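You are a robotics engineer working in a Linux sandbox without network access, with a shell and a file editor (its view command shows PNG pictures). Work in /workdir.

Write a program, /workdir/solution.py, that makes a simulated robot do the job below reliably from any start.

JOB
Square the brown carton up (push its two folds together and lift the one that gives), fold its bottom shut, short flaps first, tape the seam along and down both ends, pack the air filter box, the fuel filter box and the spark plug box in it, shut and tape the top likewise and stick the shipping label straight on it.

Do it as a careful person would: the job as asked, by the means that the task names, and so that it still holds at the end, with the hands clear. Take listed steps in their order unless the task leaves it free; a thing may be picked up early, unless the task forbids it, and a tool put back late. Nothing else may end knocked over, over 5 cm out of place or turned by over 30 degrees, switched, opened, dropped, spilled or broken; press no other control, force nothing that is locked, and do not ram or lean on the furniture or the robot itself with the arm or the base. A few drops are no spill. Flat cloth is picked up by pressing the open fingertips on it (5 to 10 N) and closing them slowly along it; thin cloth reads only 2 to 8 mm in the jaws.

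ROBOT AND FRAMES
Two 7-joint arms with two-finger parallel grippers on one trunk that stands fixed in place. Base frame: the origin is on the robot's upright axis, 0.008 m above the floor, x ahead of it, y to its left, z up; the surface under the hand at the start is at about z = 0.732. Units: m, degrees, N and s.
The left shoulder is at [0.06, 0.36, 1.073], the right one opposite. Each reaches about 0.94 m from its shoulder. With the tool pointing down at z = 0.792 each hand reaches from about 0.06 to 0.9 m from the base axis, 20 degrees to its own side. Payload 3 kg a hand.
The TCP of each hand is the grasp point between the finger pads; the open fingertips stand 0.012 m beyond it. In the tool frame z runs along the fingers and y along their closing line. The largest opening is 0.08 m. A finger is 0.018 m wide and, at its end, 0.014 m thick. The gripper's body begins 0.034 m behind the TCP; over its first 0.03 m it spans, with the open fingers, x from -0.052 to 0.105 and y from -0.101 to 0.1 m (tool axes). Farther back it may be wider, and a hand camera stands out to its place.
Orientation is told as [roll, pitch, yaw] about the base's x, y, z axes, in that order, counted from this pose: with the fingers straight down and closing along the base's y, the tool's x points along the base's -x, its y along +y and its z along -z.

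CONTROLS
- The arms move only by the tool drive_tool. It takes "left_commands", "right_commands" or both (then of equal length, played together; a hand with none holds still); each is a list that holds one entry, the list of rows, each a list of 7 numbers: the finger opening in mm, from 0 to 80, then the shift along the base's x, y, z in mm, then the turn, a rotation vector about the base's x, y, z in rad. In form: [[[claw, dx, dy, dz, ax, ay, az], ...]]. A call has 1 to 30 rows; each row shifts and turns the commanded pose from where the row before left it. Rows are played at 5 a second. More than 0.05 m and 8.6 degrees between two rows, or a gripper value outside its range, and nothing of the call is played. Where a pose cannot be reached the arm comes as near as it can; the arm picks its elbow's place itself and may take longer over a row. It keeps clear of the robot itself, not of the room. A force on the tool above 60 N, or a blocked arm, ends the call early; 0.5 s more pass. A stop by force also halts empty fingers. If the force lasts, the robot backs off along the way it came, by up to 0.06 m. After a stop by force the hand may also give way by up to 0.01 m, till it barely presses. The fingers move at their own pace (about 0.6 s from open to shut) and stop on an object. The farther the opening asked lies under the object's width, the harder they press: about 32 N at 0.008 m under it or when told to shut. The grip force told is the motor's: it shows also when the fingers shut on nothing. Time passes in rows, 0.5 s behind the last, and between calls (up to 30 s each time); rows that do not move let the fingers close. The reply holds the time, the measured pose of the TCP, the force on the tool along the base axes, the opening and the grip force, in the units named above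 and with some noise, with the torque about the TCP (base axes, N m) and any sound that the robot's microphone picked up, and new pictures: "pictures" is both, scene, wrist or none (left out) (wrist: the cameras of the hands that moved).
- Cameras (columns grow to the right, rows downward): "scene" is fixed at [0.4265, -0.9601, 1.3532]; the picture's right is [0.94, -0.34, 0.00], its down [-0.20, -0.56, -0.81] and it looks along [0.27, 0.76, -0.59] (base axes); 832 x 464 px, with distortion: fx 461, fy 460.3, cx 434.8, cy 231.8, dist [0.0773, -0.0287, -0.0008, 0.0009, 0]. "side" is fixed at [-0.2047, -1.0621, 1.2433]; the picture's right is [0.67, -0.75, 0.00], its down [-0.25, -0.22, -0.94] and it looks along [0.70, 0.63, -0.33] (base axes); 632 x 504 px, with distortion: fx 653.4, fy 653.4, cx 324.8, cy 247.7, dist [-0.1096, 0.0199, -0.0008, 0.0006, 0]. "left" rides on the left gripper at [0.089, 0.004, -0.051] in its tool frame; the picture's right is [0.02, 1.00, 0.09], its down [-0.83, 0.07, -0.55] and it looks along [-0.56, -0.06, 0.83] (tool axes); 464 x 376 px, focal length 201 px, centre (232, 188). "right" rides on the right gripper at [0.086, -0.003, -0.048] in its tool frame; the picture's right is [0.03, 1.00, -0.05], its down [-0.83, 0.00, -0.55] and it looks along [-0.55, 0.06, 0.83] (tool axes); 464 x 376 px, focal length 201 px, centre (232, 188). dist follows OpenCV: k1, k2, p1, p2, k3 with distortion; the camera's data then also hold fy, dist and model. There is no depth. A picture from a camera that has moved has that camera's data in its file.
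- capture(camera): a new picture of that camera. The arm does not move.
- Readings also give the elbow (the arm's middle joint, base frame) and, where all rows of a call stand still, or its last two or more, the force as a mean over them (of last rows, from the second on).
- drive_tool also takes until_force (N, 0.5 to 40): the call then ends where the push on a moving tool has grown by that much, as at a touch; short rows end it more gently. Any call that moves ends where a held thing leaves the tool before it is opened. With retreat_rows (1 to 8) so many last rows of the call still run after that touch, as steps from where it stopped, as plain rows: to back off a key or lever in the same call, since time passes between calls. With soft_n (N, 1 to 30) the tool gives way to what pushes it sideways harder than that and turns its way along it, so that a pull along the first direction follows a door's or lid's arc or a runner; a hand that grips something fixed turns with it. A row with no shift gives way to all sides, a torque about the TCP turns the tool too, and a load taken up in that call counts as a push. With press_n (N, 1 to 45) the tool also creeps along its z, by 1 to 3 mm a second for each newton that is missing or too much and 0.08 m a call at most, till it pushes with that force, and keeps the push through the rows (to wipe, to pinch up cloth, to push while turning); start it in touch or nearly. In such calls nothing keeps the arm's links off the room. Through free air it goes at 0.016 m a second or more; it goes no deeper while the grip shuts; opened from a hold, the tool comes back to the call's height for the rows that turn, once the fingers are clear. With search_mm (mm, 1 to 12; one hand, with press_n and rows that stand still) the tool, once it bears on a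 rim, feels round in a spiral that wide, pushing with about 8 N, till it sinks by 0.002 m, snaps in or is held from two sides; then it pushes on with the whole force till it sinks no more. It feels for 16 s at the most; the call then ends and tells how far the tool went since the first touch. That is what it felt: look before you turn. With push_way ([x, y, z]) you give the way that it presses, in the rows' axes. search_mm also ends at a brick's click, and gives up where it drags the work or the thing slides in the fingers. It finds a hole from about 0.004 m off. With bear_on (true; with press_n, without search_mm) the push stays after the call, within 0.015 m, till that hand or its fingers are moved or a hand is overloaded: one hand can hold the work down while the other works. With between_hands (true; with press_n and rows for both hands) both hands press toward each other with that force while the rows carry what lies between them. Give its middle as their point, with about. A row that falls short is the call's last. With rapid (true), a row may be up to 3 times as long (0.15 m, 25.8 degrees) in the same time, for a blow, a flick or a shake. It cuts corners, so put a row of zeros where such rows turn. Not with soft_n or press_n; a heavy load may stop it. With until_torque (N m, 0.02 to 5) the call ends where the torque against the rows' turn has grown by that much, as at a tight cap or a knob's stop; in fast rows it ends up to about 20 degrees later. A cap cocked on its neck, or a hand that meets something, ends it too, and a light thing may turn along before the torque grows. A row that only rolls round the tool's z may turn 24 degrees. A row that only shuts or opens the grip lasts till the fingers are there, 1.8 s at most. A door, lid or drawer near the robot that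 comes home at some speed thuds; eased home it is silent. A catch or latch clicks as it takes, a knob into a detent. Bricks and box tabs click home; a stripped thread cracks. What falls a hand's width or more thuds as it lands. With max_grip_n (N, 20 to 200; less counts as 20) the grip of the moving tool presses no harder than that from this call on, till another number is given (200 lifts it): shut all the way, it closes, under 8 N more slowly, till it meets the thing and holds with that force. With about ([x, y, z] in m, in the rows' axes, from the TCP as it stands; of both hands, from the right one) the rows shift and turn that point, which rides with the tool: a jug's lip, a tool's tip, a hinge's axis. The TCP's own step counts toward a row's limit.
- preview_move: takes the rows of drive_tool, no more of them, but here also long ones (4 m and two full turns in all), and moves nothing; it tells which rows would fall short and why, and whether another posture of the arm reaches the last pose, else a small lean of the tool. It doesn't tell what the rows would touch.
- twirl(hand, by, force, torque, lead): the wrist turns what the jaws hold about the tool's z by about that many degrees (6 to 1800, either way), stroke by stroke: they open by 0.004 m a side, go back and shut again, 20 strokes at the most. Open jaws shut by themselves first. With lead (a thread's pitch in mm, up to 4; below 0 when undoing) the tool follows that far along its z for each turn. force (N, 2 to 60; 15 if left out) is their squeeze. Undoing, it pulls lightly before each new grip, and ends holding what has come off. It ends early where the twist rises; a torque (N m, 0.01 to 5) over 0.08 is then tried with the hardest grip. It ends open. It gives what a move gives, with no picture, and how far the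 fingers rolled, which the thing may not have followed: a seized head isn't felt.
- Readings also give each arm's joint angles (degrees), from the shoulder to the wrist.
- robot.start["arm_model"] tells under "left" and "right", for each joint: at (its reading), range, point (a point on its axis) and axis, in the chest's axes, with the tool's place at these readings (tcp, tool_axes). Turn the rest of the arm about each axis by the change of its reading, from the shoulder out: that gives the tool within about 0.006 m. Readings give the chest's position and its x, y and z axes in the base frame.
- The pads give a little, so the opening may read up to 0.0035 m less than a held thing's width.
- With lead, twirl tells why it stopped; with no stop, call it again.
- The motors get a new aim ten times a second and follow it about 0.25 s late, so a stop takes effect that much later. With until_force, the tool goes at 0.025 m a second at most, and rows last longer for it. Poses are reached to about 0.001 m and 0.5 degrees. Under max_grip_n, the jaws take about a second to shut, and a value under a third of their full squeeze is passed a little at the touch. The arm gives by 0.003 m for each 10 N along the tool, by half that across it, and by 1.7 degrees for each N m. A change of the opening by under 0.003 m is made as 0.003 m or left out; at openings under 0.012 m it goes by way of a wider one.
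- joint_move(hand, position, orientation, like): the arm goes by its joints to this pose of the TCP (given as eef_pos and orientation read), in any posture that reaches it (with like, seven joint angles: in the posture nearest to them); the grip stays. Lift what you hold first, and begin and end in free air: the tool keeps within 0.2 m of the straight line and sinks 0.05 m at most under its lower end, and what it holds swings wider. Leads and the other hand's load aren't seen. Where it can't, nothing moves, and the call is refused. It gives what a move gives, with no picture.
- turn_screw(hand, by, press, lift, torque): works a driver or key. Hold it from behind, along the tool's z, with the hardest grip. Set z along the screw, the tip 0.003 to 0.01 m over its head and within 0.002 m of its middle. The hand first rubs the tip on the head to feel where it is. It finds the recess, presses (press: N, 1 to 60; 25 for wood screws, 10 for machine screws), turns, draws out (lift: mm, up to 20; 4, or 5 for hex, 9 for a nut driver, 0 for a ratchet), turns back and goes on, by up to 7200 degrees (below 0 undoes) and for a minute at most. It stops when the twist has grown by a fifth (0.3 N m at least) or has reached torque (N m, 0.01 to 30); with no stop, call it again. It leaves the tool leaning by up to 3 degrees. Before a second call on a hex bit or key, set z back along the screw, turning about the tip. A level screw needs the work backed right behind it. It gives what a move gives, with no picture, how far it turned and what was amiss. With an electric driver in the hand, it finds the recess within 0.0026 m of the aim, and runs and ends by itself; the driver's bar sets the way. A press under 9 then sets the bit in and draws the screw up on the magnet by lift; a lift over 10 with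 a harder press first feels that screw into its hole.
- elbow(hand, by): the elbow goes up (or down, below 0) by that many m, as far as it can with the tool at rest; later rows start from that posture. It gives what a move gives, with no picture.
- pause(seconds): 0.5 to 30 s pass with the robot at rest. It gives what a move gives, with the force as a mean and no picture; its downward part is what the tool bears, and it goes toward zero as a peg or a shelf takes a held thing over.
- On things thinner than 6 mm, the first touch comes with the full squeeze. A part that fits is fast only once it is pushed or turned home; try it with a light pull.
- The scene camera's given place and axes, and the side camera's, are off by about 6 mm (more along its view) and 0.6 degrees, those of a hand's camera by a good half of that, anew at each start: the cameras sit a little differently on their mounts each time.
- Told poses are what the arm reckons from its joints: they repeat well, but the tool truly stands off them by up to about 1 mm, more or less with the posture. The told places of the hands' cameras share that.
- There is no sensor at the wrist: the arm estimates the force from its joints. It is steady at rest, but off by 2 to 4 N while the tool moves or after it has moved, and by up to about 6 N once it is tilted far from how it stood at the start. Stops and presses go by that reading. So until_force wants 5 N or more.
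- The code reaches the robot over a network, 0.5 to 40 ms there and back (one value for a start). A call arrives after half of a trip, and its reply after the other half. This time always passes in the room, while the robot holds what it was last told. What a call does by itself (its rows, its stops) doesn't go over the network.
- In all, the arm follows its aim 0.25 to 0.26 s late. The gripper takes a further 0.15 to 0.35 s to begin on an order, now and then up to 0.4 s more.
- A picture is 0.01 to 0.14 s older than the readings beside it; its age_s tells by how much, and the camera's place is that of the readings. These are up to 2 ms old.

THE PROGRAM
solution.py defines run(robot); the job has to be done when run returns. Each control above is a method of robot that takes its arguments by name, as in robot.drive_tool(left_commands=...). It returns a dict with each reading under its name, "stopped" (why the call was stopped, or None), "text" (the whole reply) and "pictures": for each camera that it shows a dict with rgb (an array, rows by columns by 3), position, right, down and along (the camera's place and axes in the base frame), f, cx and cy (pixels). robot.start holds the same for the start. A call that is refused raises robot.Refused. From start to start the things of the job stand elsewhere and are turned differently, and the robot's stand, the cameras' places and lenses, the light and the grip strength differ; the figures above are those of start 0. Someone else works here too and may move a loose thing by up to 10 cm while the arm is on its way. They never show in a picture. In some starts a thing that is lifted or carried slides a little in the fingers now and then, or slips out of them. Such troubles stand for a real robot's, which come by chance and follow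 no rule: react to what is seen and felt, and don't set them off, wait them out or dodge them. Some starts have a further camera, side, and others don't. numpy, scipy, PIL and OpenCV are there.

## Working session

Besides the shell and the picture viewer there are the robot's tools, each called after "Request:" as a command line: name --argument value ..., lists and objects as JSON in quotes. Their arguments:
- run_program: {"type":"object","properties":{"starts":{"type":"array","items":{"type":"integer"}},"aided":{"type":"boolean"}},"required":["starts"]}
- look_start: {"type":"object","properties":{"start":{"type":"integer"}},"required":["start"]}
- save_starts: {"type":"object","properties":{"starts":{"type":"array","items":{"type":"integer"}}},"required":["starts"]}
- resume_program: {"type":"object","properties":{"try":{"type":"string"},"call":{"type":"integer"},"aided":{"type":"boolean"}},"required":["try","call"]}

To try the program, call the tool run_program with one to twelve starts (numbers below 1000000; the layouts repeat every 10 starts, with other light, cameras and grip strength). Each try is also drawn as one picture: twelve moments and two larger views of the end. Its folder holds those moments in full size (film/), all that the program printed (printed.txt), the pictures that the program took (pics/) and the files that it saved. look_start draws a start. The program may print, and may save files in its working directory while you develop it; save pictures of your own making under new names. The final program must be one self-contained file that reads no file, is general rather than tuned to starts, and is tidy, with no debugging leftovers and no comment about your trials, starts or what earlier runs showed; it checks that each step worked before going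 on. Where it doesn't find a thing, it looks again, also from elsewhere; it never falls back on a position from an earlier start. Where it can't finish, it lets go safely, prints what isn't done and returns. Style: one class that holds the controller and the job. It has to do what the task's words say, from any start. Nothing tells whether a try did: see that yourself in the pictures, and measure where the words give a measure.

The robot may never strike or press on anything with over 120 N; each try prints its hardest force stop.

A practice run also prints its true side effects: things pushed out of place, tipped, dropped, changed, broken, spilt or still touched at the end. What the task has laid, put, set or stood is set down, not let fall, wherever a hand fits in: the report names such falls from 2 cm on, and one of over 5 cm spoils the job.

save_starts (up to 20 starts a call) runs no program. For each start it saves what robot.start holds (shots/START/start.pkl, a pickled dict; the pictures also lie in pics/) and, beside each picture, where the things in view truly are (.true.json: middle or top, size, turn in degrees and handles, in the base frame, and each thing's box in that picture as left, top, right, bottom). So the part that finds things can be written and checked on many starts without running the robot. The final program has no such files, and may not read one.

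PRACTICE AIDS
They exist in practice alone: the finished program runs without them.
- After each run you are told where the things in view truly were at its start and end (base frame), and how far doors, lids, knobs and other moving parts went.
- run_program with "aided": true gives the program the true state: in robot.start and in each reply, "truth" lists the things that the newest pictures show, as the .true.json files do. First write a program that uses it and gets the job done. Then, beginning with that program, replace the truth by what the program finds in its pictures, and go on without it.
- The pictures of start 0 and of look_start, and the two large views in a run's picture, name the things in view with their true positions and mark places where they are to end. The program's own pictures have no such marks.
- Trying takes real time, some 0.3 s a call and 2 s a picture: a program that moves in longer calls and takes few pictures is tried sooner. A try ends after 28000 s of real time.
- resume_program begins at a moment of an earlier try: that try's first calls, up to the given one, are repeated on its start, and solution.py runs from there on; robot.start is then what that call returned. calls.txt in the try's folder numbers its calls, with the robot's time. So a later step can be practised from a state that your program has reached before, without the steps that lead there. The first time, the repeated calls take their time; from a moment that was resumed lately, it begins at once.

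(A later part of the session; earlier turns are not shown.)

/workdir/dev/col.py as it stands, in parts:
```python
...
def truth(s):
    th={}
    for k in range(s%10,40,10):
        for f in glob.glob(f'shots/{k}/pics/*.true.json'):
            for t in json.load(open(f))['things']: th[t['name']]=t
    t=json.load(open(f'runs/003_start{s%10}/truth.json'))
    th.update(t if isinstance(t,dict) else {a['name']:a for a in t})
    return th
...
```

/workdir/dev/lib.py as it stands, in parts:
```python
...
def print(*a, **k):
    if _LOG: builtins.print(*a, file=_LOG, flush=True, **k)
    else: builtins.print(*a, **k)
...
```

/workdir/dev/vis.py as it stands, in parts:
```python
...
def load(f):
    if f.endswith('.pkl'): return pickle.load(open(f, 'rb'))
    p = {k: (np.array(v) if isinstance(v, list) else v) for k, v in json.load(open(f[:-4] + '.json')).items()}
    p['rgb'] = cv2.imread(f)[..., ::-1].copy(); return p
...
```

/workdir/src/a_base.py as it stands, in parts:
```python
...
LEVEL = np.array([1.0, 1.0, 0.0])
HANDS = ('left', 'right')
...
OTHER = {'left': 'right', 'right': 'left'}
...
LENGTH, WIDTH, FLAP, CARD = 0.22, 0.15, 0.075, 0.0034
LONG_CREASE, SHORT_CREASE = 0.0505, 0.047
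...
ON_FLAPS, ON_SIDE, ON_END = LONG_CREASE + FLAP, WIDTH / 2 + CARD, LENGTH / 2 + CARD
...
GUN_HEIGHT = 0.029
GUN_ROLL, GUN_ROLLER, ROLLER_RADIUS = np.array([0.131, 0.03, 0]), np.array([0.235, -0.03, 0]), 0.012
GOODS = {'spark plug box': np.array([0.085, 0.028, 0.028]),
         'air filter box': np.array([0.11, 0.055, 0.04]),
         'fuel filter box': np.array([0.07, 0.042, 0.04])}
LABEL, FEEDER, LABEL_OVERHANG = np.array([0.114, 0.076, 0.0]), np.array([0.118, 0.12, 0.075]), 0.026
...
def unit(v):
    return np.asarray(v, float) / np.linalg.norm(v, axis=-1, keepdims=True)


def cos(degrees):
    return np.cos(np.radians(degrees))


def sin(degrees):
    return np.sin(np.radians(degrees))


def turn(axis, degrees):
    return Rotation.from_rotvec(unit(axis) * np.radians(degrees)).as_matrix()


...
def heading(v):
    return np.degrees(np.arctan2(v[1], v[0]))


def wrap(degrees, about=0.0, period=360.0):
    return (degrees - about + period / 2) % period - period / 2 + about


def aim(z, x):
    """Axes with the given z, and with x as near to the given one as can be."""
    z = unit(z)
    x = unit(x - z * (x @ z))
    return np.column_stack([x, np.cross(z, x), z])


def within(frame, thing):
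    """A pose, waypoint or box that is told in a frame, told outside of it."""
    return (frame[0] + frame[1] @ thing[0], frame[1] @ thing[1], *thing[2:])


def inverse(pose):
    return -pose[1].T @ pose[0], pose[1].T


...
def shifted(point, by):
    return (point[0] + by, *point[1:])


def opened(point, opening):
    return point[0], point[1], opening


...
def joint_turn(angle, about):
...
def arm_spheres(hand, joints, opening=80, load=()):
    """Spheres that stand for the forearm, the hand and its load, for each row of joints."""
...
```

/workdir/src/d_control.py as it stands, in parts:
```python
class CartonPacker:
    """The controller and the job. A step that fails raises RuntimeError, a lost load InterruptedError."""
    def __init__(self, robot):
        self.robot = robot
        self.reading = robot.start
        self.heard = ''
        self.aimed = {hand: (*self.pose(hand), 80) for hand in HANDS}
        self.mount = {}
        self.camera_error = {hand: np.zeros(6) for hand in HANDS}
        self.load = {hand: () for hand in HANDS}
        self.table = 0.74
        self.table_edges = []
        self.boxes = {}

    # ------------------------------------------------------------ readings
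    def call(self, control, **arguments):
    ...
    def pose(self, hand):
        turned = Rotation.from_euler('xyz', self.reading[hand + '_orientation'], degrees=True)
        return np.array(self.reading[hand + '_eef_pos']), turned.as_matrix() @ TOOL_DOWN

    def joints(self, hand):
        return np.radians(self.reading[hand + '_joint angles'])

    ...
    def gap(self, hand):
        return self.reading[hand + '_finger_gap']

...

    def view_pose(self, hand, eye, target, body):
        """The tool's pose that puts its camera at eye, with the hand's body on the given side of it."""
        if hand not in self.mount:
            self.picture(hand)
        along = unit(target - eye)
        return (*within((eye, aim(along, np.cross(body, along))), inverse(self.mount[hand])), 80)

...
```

View /workdir/pics/o.png

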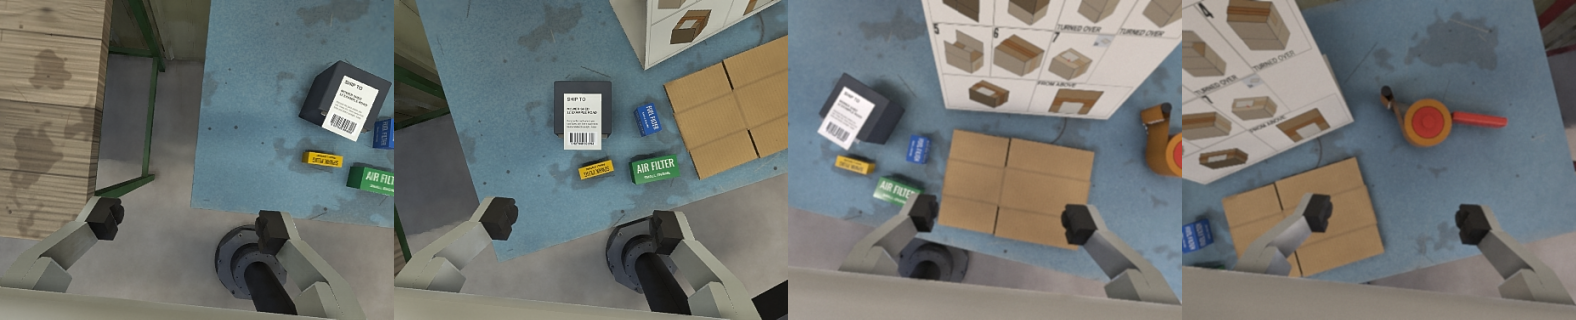

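```bash
cd /workdir && cat > src/c_vision.py <<'E'


# ---------------------------------------------------------------- shapes, as lists of boxes

def level_frame(x, y, yaw, z):
    return np.array([x, y, z]), joint_turn(np.radians(yaw), 2)


def carton_tube(angle, upper, lower):
    """Walls and flaps round the z axis. The flaps' angles go: long at -y, short at +x, long at +y, short at -x."""
    ahead = np.array([cos(angle), sin(angle), 0])
    corner, panels = -LENGTH / 2 * X - WIDTH / 2 * ahead, []
    for i, (along, size) in enumerate(((X, LENGTH), (ahead, WIDTH), (-X, LENGTH), (-ahead, WIDTH))):
        out, crease = np.array([along[1], -along[0], 0]), SHORT_CREASE if i % 2 else LONG_CREASE
        middle = corner + size / 2 * along + CARD / 2 * out
        panels.append((middle, np.array([along, out, Z]).T, np.array([size / 2, CARD / 2, crease])))
        for up, folded in ((Z, upper[i]), (-Z, lower[i])):
            span, face = cos(folded) * up - sin(folded) * out, cos(folded) * out + sin(folded) * up
            panels.append((middle + crease * up + FLAP / 2 * span, np.array([along, face, span]).T,
                           np.array([size / 2 - 0.003 * (i % 2), CARD / 2, FLAP / 2])))
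        corner = corner + size * along
    return panels


def lying_carton(angle):
    frame = WIDTH / 2 * (cos(angle) * X + sin(angle) * Z) + CARD * Z, turn(X, 90)
    return [within(frame, panel) for panel in carton_tube(angle, [0] * 4, [0] * 4)]


def standing_carton(middle, angle, flaps):
    return [shifted(panel, middle * Z) for panel in carton_tube(angle, flaps, [90 * (middle < ON_FLAPS)] * 4)]


def block(size, x=0.0, y=0.0, base=0.0):
    return np.array([x, y, base + size[2] / 2]), np.eye(3), np.array(size) / 2


def disc(middle, radius):
    return [(middle, turn(Z, a), np.array([radius, radius * 0.199, 0.0002])) for a in np.arange(0, 180, 22.5)]


GUN_HANDLE = block((0.12, 0.022, 0.03), base=-0.015)
GUN_RED_PARTS = [GUN_HANDLE, *disc(GUN_ROLL + 0.026 * Z, 0.036)]
GUN_BODY = [GUN_HANDLE, block((0.09, 0.05, 0.058), 0.205, -0.02, -GUN_HEIGHT),
            *[(GUN_ROLL, turn(Z, a), np.array([0.056, 0.023, GUN_HEIGHT])) for a in range(0, 180, 45)]]
LABEL_SHEET = block(LABEL + 0.0002 * Z, base=FEEDER[2] - 0.0005)
FEEDER_BODY = block(FEEDER, LABEL_OVERHANG)
BOARD_FACE = within((0 * X, turn(Y, 28)), block((0.004, 0.42, 0.3)))


# ---------------------------------------------------------------- pictures
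# A view is a picture with its camera's pose, its tones (warmth, greenness, lightness) and the mask of
# what the robot doesn't hide. Maps lie on the table's plane.

CELL = 0.004
GRID = np.stack(np.meshgrid(np.arange(0.3, 1.3, CELL), np.arange(-1.2, 0.7, CELL), [0.0], indexing='ij'), -1)[:, :, 0]
CORNERS = np.array(list(itertools.product((-1.0, 1.0), repeat=3)))
EDGES = [(a, b) for a, b in itertools.combinations(CORNERS, 2) if (a != b).sum() == 1]


def project(view, points):
    local = (points - view['camera'][0]) @ view['camera'][1]
    pixels = local[..., :2] / np.maximum(local[..., 2:], 0.005) * view['f'] + [view['cx'] - 0.5, view['cy'] - 0.5]
    return np.clip(pixels, -9000, 9000)


def sample(image, pixels, outside=0):
    flat = pixels.astype(np.float32).reshape(len(pixels), -1, 2)
    values = cv2.remap(image, flat, None, cv2.INTER_LINEAR, borderValue=outside)
    return values.reshape(pixels.shape[:-1] + image.shape[2:])


def corners(box):
    return box[0] + CORNERS * box[2] @ box[1].T


def rays_meet(view, pixels, boxes):
    eye, axes = view['camera']
    rays = np.column_stack([(pixels - [view['cx'] - 0.5, view['cy'] - 0.5]) / view['f'], np.ones(len(pixels))]) @ axes.T
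    met = np.zeros(len(pixels), bool)
    for middle, box_axes, half in boxes:
        origin, way = (eye - middle) @ box_axes, rays @ box_axes + 1e-12
        a, b = (-half - origin) / way, (half - origin) / way
        met |= np.maximum(np.minimum(a, b).max(1), 0) < np.maximum(a, b).min(1)
    return met


def tones(rgb):
    red, green, blue = np.log(cv2.GaussianBlur(rgb.astype(np.float32), (0, 0), 0.8) + 6).transpose(2, 0, 1)
    return np.dstack([red - blue, green - (red + blue) / 2, (red + green + blue) / 3])


def above(value, limit, width):
    return np.clip(0.5 + (value - limit) / width, 0, 1)


def likeness(view, colour):
    """How much each pixel looks like a colour, from 0 to 1."""
    warm, green, light = view['tones'].transpose(2, 0, 1)
    tests = {
        'table': lambda: above(-0.1, warm, 0.14) * above(light, -0.6, 0.2),
        'card': lambda: above(warm, 0.38, 0.2) * above(green, -0.22, 0.1),
        'tape': lambda: above(warm, 0.95, 0.25),
        'red': lambda: above(warm, 0.45, 0.3) * above(-0.22, green, 0.15),
        'white': lambda: above(light, 0.1, 0.3) * above(0.4, np.abs(warm - 0.1), 0.15),
        'pale': lambda: above(warm, -0.08, 0.14) * above(light, -0.4, 0.3),
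        'dark': lambda: above(-0.3, light, 0.3) * above(0.45, np.abs(warm + 0.1), 0.15),
        'spark plug box': lambda: above(warm, 0.5, 0.3) * above(green - 0.12 * warm, 0.14, 0.12),
        'air filter box': lambda: above(0.3, warm, 0.2) * above(green, 0.26, 0.15),
        'fuel filter box': lambda: above(-0.6, warm + 0.7 * green, 0.25),
    }
    return tests[colour]().astype(np.float32)


def unhidden(view, other_arm):
    """The mask of the pixels that neither the camera's own hand nor the other arm hides."""
    mask = np.ones(view['rgb'].shape[:2], np.uint8)
    half = view['gap'] / 2
    parts = [corners(block((0.056, 0.21, 0.02), base=-0.055))]
    for side in (-1, 1):
        tip = corners(block((0.019, 0.015, 0.022), y=side * (half + 0.007), base=-0.01))
        parts.append(np.vstack([tip, corners(block((0.024, 0.022, 0.016), y=side * (half + 0.017), base=-0.04))]))
    for part in parts:
        pixels = project(view, view['tool'][0] + part @ view['tool'][1].T)
        cv2.fillConvexPoly(mask, cv2.convexHull(pixels.astype(np.int32)), 0)
    for sphere in other_arm:
        offset = sphere[:3] - view['camera'][0]
        depth = offset @ view['camera'][1][:, 2]
        if depth > 0.45 * np.linalg.norm(offset):
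            radius = 1.15 * view['f'] * sphere[3] * np.linalg.norm(offset) / depth ** 2
            cv2.circle(mask, project(view, sphere[:3]).astype(int).tolist(), int(radius), 0, -1)
    return cv2.erode(mask, np.ones((15, 15), np.uint8)).astype(np.float32)


def footprints(views, colour, levels):
    """A map from -1 to 1 of where the colour shows at all the given levels; 0 where nothing is seen."""
    total, count = 0, 0
    for view in views:
        like = cv2.morphologyEx(likeness(view, colour), cv2.MORPH_CLOSE, np.ones((5, 5), np.uint8))
        pixels = [project(view, GRID + level * Z) for level in levels]
        seen = np.min([sample(view['free'], p) for p in pixels], axis=0)
        total = total + seen * (2 * np.min([sample(like, p) for p in pixels], axis=0) - 1)
        count = count + seen
    return (total / np.maximum(count, 1)).astype(np.float32)


def stencil(boxes, yaw, grow=0.0):
    """The boxes' footprint, turned and grown, as a map round their frame's origin."""
    reach = int(max(np.linalg.norm(corners(box)[:, :2], axis=1).max() for box in boxes) / CELL) + 9
    cells = np.stack(np.meshgrid(*[np.arange(-reach, reach + 1) * CELL] * 2, [0], indexing='ij'), -1)[:, :, 0]
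    cells = cells @ turn(Z, yaw)
    inside = [(np.abs((cells - middle * LEVEL) @ axes) <= half + grow)[..., :2].all(-1) for middle, axes, half in boxes]
    return np.any(inside, axis=0).astype(np.float32)


def mean_under(chart, weights):
    return cv2.filter2D(chart, -1, weights / weights.sum(), borderType=cv2.BORDER_CONSTANT)


def stands_out(chart, boxes, yaw):
    """For each place on a map, how well the boxes' footprint fits there, up to 1."""
    inside = stencil(boxes, yaw)
    return (mean_under(chart, inside) - mean_under(chart, stencil(boxes, yaw, 0.016) - inside)) / 2


def best_place(score, yaws):
    """The x, y and yaw where a map that depends on the yaw is highest, and its value there."""
    charts = np.array([score(yaw) for yaw in yaws])
    k, i, j = np.unravel_index(charts.argmax(), charts.shape)
    return [*GRID[i, j, :2], yaws[k]], charts[k, i, j]


def outline_points(boxes, owner, local):
    middles, axes, halves = (np.array(part)[owner] for part in zip(*boxes))
    return middles + np.einsum('nij,nj->ni', axes, local * halves)


def outline_matches(view, boxes, colour, reach):
    """Points on the boxes' outline with the picture's nearest fitting edge, and how many points are in view."""
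    owner, local, ahead = [], [], []
    for (i, box), (a, b) in itertools.product(enumerate(boxes), EDGES):
        count = int(np.linalg.norm((b - a) * box[2]) / 0.006)
        for share in (np.arange(count) + 0.5) / max(count, 1):
            owner.append(i)
            local.append(a + (b - a) * share)
            ahead.append(a + (b - a) * (share + 0.001))
    owner, local = np.array(owner * 2), np.array(local * 2)
    pixels = project(view, outline_points(boxes, owner, local))
    normal = unit(project(view, outline_points(boxes, owner, np.array(ahead * 2))) - pixels + 1e-9)[:, ::-1] * [1, -1]
    normal[len(normal) // 2:] *= -1
    keep = np.minimum(sample(view['free'], pixels - 3 * normal), sample(view['free'], pixels + 3 * normal)) > 0.99
    for offset, wanted in ((0.05, False), (3, False), (-2, True)):
        keep[keep] = rays_meet(view, (pixels + offset * normal)[keep], boxes) == wanted
    owner, local, pixels, normal = owner[keep], local[keep], pixels[keep], normal[keep]
    if not keep.any():
        return owner, local, pixels, normal, 0
    steps = np.arange(-reach - 3, reach + 3.1, 0.5)
    lines = pixels[:, None] + steps[:, None] * normal[:, None]
    aside = normal[:, None, ::-1] * [1, -1]
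    profile = np.mean([sample(view['smooth'], lines + k * aside) for k in (-1, 0, 1)], axis=0)
    slope = np.linalg.norm(ndimage.gaussian_filter1d(profile, 1.2, axis=1, order=1), axis=-1)
    like = sample(likeness(view, colour), lines)
    drop = np.roll(like, 5, axis=1) - np.roll(like, -5, axis=1)
    peak = (slope >= np.roll(slope, 1, axis=1)) & (slope > np.roll(slope, -1, axis=1)) & (np.abs(steps) <= reach)
    merit = peak * (drop > 0.3) * (sample(view['free'], lines) > 0.99) * drop * slope / (1 + (steps / reach) ** 2)
    rows = np.flatnonzero(merit.max(1) > 0)
    best = merit[rows].argmax(1)
    before, at, after = (slope[rows, best + k] for k in (-1, 0, 1))
    found = steps[best] + 0.25 * (before - after) / (before - 2 * at + after - 1e-9)
    return owner[rows], local[rows], pixels[rows] + found[:, None] * normal[rows], normal[rows], len(pixels)


def corrected(told, error):
    return within(told, (error[:3], Rotation.from_rotvec(error[3:]).as_matrix()))


def fit_outline(views, shape, colour, guess, spread, reaches=(12, 7, 4, 3), camera=None):
    """Fits shape(values), a list of boxes, to the views; camera(view, values) may move their cameras too.

    Returns the values, the share of the outline that was found, and how unsure each value remains.
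    """
    guess, spread = np.array(guess, float), np.array(spread, float)

    def seen(scaled):
        values = guess + scaled * spread
        return shape(values), [dict(view, camera=camera(view, values)) if camera else view for view in views]

    def misses(scaled):
        boxes, moved = seen(scaled)
        return np.concatenate([((project(view, outline_points(boxes, owner, local)) - pixels) * normal).sum(1)
                               for view, (owner, local, pixels, normal, _) in zip(moved, matches)])

    scaled, stiffness = np.zeros(len(guess)), np.eye(len(guess))
    for reach in reaches:
        boxes, moved = seen(scaled)
        matches = [outline_matches(view, boxes, colour, reach) for view in moved]
        miss = misses(scaled)
        slopes = np.array([(misses(scaled + 0.001 * e) - miss) / 0.001 for e in np.eye(len(guess))]).T
        change = 0 * scaled
        for softness in np.geomspace(reach, reach / 4, 6):
            weighted = slopes.T / (1 + ((miss + slopes @ change) / softness) ** 2) ** 2 / 4
            stiffness = weighted @ slopes + np.eye(len(guess))
            change = -np.linalg.solve(stiffness, weighted @ miss + scaled)
        scaled = scaled + change
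    share = (np.abs(misses(scaled)) < 2).sum() / max(sum(match[-1] for match in matches), 15)
    return guess + scaled * spread, share, spread * np.sqrt(np.diag(np.linalg.inv(stiffness)))
E
python3 - <<'E'
import re
s=open('/workdir/src/d_control.py').read()
i=s.index("    def view_pose")
s=s[:i].rstrip()+"\n"
s=s.replace("        self.load =","        self.balance = {}\n        self.load =")
s=s.replace("        self.boxes = {}\n","        self.frames, self.boxes = {}, {}\n        self.scale = 1.0\n")
open('/workdir/src/d_control.py','w').write(s)
E
cat > src/e_seeing.py <<'E'

    # ------------------------------------------------------------ seeing

    def picture(self, hand):
        picture = self.call('capture', camera=hand)['pictures'][hand]
        told = np.array(picture['position']), aim(picture['along'], np.array(picture['right']))
        self.mount.setdefault(hand, within(inverse(self.pose(hand)), told))
        view = dict(picture, hand=hand, told=told, tool=self.pose(hand), gap=self.gap(hand), other=self.joints(OTHER[hand]))
        return self.developed(view)

    def developed(self, view):
        """The view with what is known of its camera's place and colours applied."""
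        hand = view['hand']
        gain, offset = self.balance.get(hand, (1, 0))
        view = dict(view, camera=corrected(view['told'], self.camera_error[hand]), smooth=view['rgb'].astype(np.float32),
                    tones=(tones(view['rgb']) * gain + offset).astype(np.float32))
        return dict(view, free=unhidden(view, arm_spheres(OTHER[hand], view['other'][None])[0]))

    def view_pose(self, hand, eye, target, body):
        """The tool's pose that puts its camera at eye, with the hand's body on the given side of it."""
        along = unit(target - eye)
        return opened(within((eye, aim(along, np.cross(body, along))), inverse(self.mount[hand])), 80)

    def balance_colours(self, views):
        """Scales each camera's tones so that the table and the card read the same in both."""
        places = GRID[(np.abs(GRID[..., 0] - 0.77) < 0.17) & (np.abs(GRID[..., 1] + 0.27) < 0.55)][::5] + self.table * Z
        for hand in HANDS:
            values = np.vstack([sample(tones(view['rgb']), pixels)[sample(view['free'], pixels) > 0.99]
                                for view in views if view['hand'] == hand for pixels in [project(view, places)]])
            table = np.median(values[values[:, 0] < np.percentile(values[:, 0], 45)], axis=0)
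            warm = values[values[:, 0] > table[0] + 0.5]
            card = np.median(warm[warm[:, 0] >= np.percentile(warm[:, 0], 25)], axis=0) if len(warm) > 50 else table + 0.95 * X
            gain = np.array([0.95 / (card[0] - table[0])] * 2 + [1])
            middle = np.r_[(table + card)[:2] / 2, table[2]]
            self.balance[hand] = gain, [0.14, 0.06, 0] - gain * middle
        return [self.developed(view) for view in views]

    def find_table_edges(self, views):
        """The front, left and right edges, each as (inward normal, offset)."""
        chart = footprints(views, 'table', [self.table])
        chart[footprints(views, 'card', [self.table]) > 0] = 0

        def edge(yaw, cells):
            normal = turn(Z, yaw) @ X
            depth = np.round(GRID[cells] @ normal / CELL).astype(int)
            behind = np.cumsum(np.bincount(depth - depth.min(), chart[cells])[::-1])[::-1]
            return behind.max(), yaw, normal, (depth.min() + behind.argmax()) * CELL

        middle = (GRID[..., 0] < 0.85) & (np.abs(GRID[..., 1] + 0.25) < 0.45)
        _, yaw, normal, offset = max((edge(yaw, middle) for yaw in np.arange(-30, 30.1, 0.5)), key=lambda e: e[0])
        strip = np.abs(GRID @ normal - offset - 0.17) < 0.15
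        self.table_edges = [(normal, offset), edge(yaw - 90, strip & (GRID[..., 1] > -0.2))[2:],
                            edge(yaw + 90, strip & (GRID[..., 1] < -0.2))[2:]]

    def inset(self, points):
        """How far inside the table's edges the points lie."""
        return np.min([points @ normal - offset for normal, offset in self.table_edges], axis=0)

    def search(self, name, views):
        """The rough x, y and yaw of a thing anywhere on the table, and how clearly it shows."""
        on_table = (self.inset(GRID) > -0.02) & (GRID @ self.table_edges[0][0] - self.table_edges[0][1] < 0.65)

        def chart(colour, *heights):
            return footprints(views, colour, self.table + np.array(heights))

        if name == 'label':
            white, dark = chart('white', FEEDER[2]), chart('dark', FEEDER[2])

            def score(yaw):
                both = stencil([LABEL_SHEET, FEEDER_BODY], yaw)
                sheet = np.pad(stencil([LABEL_SHEET], yaw), (len(both) - len(stencil([LABEL_SHEET], yaw))) // 2)
                return on_table * (mean_under(white, sheet) + mean_under(dark, both - sheet)) / 2
            return best_place(score, np.arange(-180, 180, 6))
        if name == 'board':
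            pale = chart('pale', 0) - np.maximum(chart('card', 0), 0)
            before, behind = ([block((0.024, 0.42, 0), x)] for x in (-0.012, 0.012))
            return best_place(lambda yaw: on_table * (mean_under(pale, stencil(behind, yaw))
                                                      - mean_under(pale, stencil(before, yaw))) / 2, np.arange(-40, 41, 2))
        if name == 'gun':
            shows, boxes, yaws = chart('red', 0.048), GUN_RED_PARTS, np.arange(-180, 180, 5)
        elif name == 'carton':
            shows, boxes, yaws = chart('card', 0.008), [block((LENGTH + WIDTH, 2 * ON_FLAPS, 0), WIDTH / 2)], np.arange(-180, 0, 3)
        else:
            size = GOODS[name] * self.scale
            shows, boxes, yaws = chart(name, 0.003, size[2]), [block(size)], np.arange(-90, 90, 7.5)
        return best_place(lambda yaw: on_table * stands_out(shows, boxes, yaw), yaws)

    def model(self, name, scale):
        """The colour of a thing, the parts of it that have that colour, and the room that it takes."""
        if name == 'label':
            return 'white', [LABEL_SHEET], [LABEL_SHEET, FEEDER_BODY]
        if name == 'board':
            return 'pale', [BOARD_FACE], [BOARD_FACE]
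        if name == 'gun':
            return 'red', *([shifted(box, GUN_HEIGHT * Z) for box in boxes] for boxes in (GUN_RED_PARTS, GUN_BODY))
        if name == 'carton':
            return 'card', lying_carton(2), [block((LENGTH + WIDTH, 2 * ON_FLAPS, 0.012), WIDTH / 2)]
        return name, [block(GOODS[name] * scale)], [block(GOODS[name] * scale)]
E
cat > dev/off.py <<'E'
import glob,pickle,json,sys,time,types
exec(''.join(open(f).read() for f in sorted(glob.glob('/workdir/src/*.py'))))
np.set_printoptions(precision=3,suppress=True,linewidth=170)
def save(n,im): cv2.imwrite(f'/workdir/pics/{n}.png',np.ascontiguousarray(im[...,::-1]))
def packer(s=0): return CartonPacker(types.SimpleNamespace(start=pickle.load(open(f'/workdir/shots/{s}/start.pkl','rb'))))
def draw(view,boxes,colour,im=None,k=2):
    im=cv2.resize(view['rgb'],None,fx=k,fy=k,interpolation=cv2.INTER_CUBIC) if im is None else im
    for b in boxes:
        for a,c in EDGES:
            P=b[0]+np.array([a,c])*b[2]@b[1].T
            if ((P-view['camera'][0])@view['camera'][1][:,2]).min()>0.01:
                p=((project(view,P)+0.5)*k-0.5).round().astype(int); cv2.line(im,p[0].tolist(),p[1].tolist(),(255,0,255),1)
    if colour:
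        for p in outline_matches(view,boxes,colour,3)[2]: cv2.circle(im,((p+0.5)*k-0.5).round().astype(int).tolist(),1,(0,255,0),-1)
    return im
def sheet(ims,cols):
    ims=list(ims)+[0*ims[0]]*(-len(ims)%cols); return np.vstack([np.hstack(ims[i:i+cols]) for i in range(0,len(ims),cols)])
T=pickle.load(open('/workdir/dev/truth.pkl','rb'))
def old_views(s):
    j=packer(s); V=[]
    for h in HANDS:
        p0=j.robot.start['pictures'][h]; j.mount[h]=within(inverse(j.pose(h)),(p0['position'],aim(p0['along'],p0['right'])))
        p=pickle.load(open(f'/workdir/runs/003_start{s}/{h[0]}.pkl','rb')); told=(p['position'],aim(p['along'],p['right']))
        V.append(j.developed(dict(p,hand=h,told=told,tool=within(told,inverse(j.mount[h])),gap=0.08,other=np.radians([-60,-20,0,90,0,90,0]))))
    j.table=T[s]['brown carton']['foot_top_z'][0]
    return j,V
def true_pose(th,n):
    t=th.get({'carton':'brown carton','gun':'red tape gun','label':'shipping label','board':'leaflet'}.get(n,n))
    return t and [*(t['handles'][0] if n=='gun' else t['centre'])[:2],t['yaw']+90*(n in('label','board'))]
E
cat > dev/v1.py <<'E'
exec(open('/workdir/dev/off.py').read())
ims=[]; W={}
for s in range(10):
    j,V=old_views(s); t0=time.time(); V=j.balance_colours(V); j.find_table_edges(V)
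    print(s,'edges',[(round(heading(n)),round(o,3)) for n,o in j.table_edges],[(g[0].round(2),o.round(2)[:2]) for g,o in j.balance.values()]); im=[None,None]; row=[]
    for n in ('carton','gun','label','board',*GOODS):
        g,sc=j.search(n,V); col,parts,room=j.model(n,1)
        sh=lambda v:[within(level_frame(*v[:3],j.table),b) for b in j.model(n,v[3])[1]]
        v,share,u=fit_outline(V,sh,col,g+[1],[0.02,0.02,10,0.06]); tp=true_pose(T[s],n)
        j.frames[n]=level_frame(*v[:3],j.table); j.boxes[n]=[within(j.frames[n],b) for b in room]
        row.append(f"{n[:4]} {sc:.2f} {share:.2f} "+(f"{(v[0]-tp[0])*1000:.0f},{(v[1]-tp[1])*1000:.0f},{wrap(v[2]-tp[2],0,180):.0f}" if tp else '?'))
        im=[draw(w,sh(v),None,i,1) for w,i in zip(V,im)]
    print('   ',' | '.join(row),round(time.time()-t0,1)); ims+=im
    W[s]={k:getattr(j,k) for k in('table','table_edges','frames','boxes','mount')}
pickle.dump(W,open('/workdir/dev/worlds.pkl','wb'))
save('o',cv2.resize(sheet(ims,5),None,fx=0.7,fy=0.7,interpolation=cv2.INTER_AREA))
E
python3 dev/v1.py
```

```text
0 edges [(-11, np.float64(0.536)), (-101, np.float64(-0.424)), (79, np.float64(-1.112))] [(np.float64(1.29), array([-0.02, -0.07])), (np.float64(1.28), array([-0.08,  0.06]))]
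    cart 0.94 0.87 1,-2,-0 | gun 0.70 0.92 5,-0,1 | labe 0.81 1.00 -1,-4,0 | boar 0.86 0.87 ? | spar 0.72 0.98 1,-5,-0 | air  0.79 0.94 1,-3,-0 | fuel 0.74 0.91 1,-2,-0 3.7
1 edges [(-7, np.float64(0.556)), (-98, np.float64(-0.308)), (82, np.float64(-1.116))] [(np.float64(1.3), array([-0.2 , -0.03])), (np.float64(1.09), array([-0.01, -0.03]))]
    cart 0.84 0.85 1,1,-0 | gun 0.83 0.88 0,2,-0 | labe 0.76 1.00 -3,-2,-1 | boar 0.48 0.55 ? | spar 0.54 0.71 -3,-1,0 | air  0.75 0.85 -1,-1,-0 | fuel 0.73 0.92 0,-2,1 3.5
2 edges [(6, np.float64(0.548)), (-84, np.float64(-0.504)), (96, np.float64(-0.94))] [(np.float64(1.2), array([-0.08,  0.03])), (np.float64(1.42), array([0.08, 0.02]))]
    cart 0.88 0.78 3,6,-0 | gun 0.85 0.97 ? | labe 0.66 1.00 3,1,-1 | boar 0.42 0.35 ? | spar 0.75 0.96 2,0,-1 | air  0.80 1.00 1,1,-1 | fuel 0.85 0.93 2,1,0 3.5
3 edges [(-3, np.float64(0.544)), (-93, np.float64(-0.608)), (87, np.float64(-1.172))] [(np.float64(1.01), array([-0.17,  0.  ])), (np.float64(1.12), array([0.01, 0.04]))]
    cart 0.89 0.84 -5,-4,0 | gun 0.54 0.72 -0,2,-1 | labe 0.54 0.90 -7,-4,4 | boar 0.61 0.49 ? | spar 0.87 1.00 1,-1,-1 | air  0.75 0.91 -0,-2,-0 | fuel 0.58 0.82 -1,0,-4 3.4
4 edges [(2, np.float64(0.532)), (-88, np.float64(-0.492)), (92, np.float64(-0.948))] [(np.float64(0.95), array([-0.04, -0.07])), (np.float64(0.98), array([-0.06, -0.03]))]
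    cart 0.92 0.89 -3,-4,-0 | gun 0.87 0.89 -8,3,-1 | labe 0.77 1.00 -3,0,0 | boar 0.50 0.56 ? | spar 0.68 0.98 1,0,-0 | air  0.39 0.80 -1,2,0 | fuel 0.81 0.95 -2,2,-0 3.4
5 edges [(12, np.float64(0.544)), (-78, np.float64(-0.364)), (102, np.float64(-1.076))] [(np.float64(1.33), array([-0.1 , -0.08])), (np.float64(1.23), array([0.03, 0.07]))]
    cart 0.87 0.83 3,1,0 | gun 0.82 0.87 ? | labe 0.78 1.00 -0,2,-0 | boar 0.42 0.00 ? | spar 0.90 0.91 5,3,3 | air  0.68 0.99 2,4,0 | fuel 0.75 0.85 -2,4,1 3.3
6 edges [(-9, np.float64(0.532)), (-99, np.float64(-0.596)), (81, np.float64(-0.844))] [(np.float64(1.11), array([-0.05,  0.05])), (np.float64(1.03), array([ 0.04, -0.02]))]
    cart 0.89 0.73 2,-2,1 | gun 0.76 0.87 6,-2,0 | labe 0.55 1.00 2,-1,0 | boar 0.63 1.00 ? | spar 0.82 0.80 2,-4,1 | air  0.56 1.00 1,-2,1 | fuel 0.81 0.96 3,-3,1 3.4
7 edges [(9, np.float64(0.536)), (-81, np.float64(-0.5)), (99, np.float64(-0.932))] [(np.float64(1.06), array([-0.03, -0.02])), (np.float64(1.1), array([-0.06,  0.01]))]
    cart 0.92 0.88 -1,8,-0 | gun 0.59 0.90 ? | labe 0.78 1.00 -4,3,-0 | boar 0.50 0.48 ? | spar 0.86 0.91 0,7,6 | air  0.73 0.96 -1,3,1 | fuel 0.55 0.92 -1,1,-0 3.5
8 edges [(-6, np.float64(0.52)), (-96, np.float64(-0.432)), (84, np.float64(-1.012))] [(np.float64(1.05), array([-0.06, -0.04])), (np.float64(1.25), array([-0.04,  0.04]))]
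    cart 0.88 0.89 -0,5,-1 | gun 0.82 0.79 -0,1,-1 | labe 0.84 0.98 -6,5,0 | boar 0.49 0.46 ? | spar 0.80 1.00 -3,6,1 | air  0.84 0.90 -2,5,-0 | fuel 0.81 0.80 6,6,-1 3.5
9 edges [(6, np.float64(0.524)), (-84, np.float64(-0.44)), (96, np.float64(-0.992))] [(np.float64(1.42), array([ 0.03, -0.05])), (np.float64(1.22), array([-0.09,  0.01]))]
    cart 0.94 0.86 -1,-1,-0 | gun 0.80 0.82 -6,1,-1 | labe 0.74 1.00 2,-5,-1 | boar 0.53 0.54 ? | spar 0.88 1.00 3,-5,-1 | air  0.56 1.00 1,-4,1 | fuel 0.80 0.87 1,-5,-3 3.5
```

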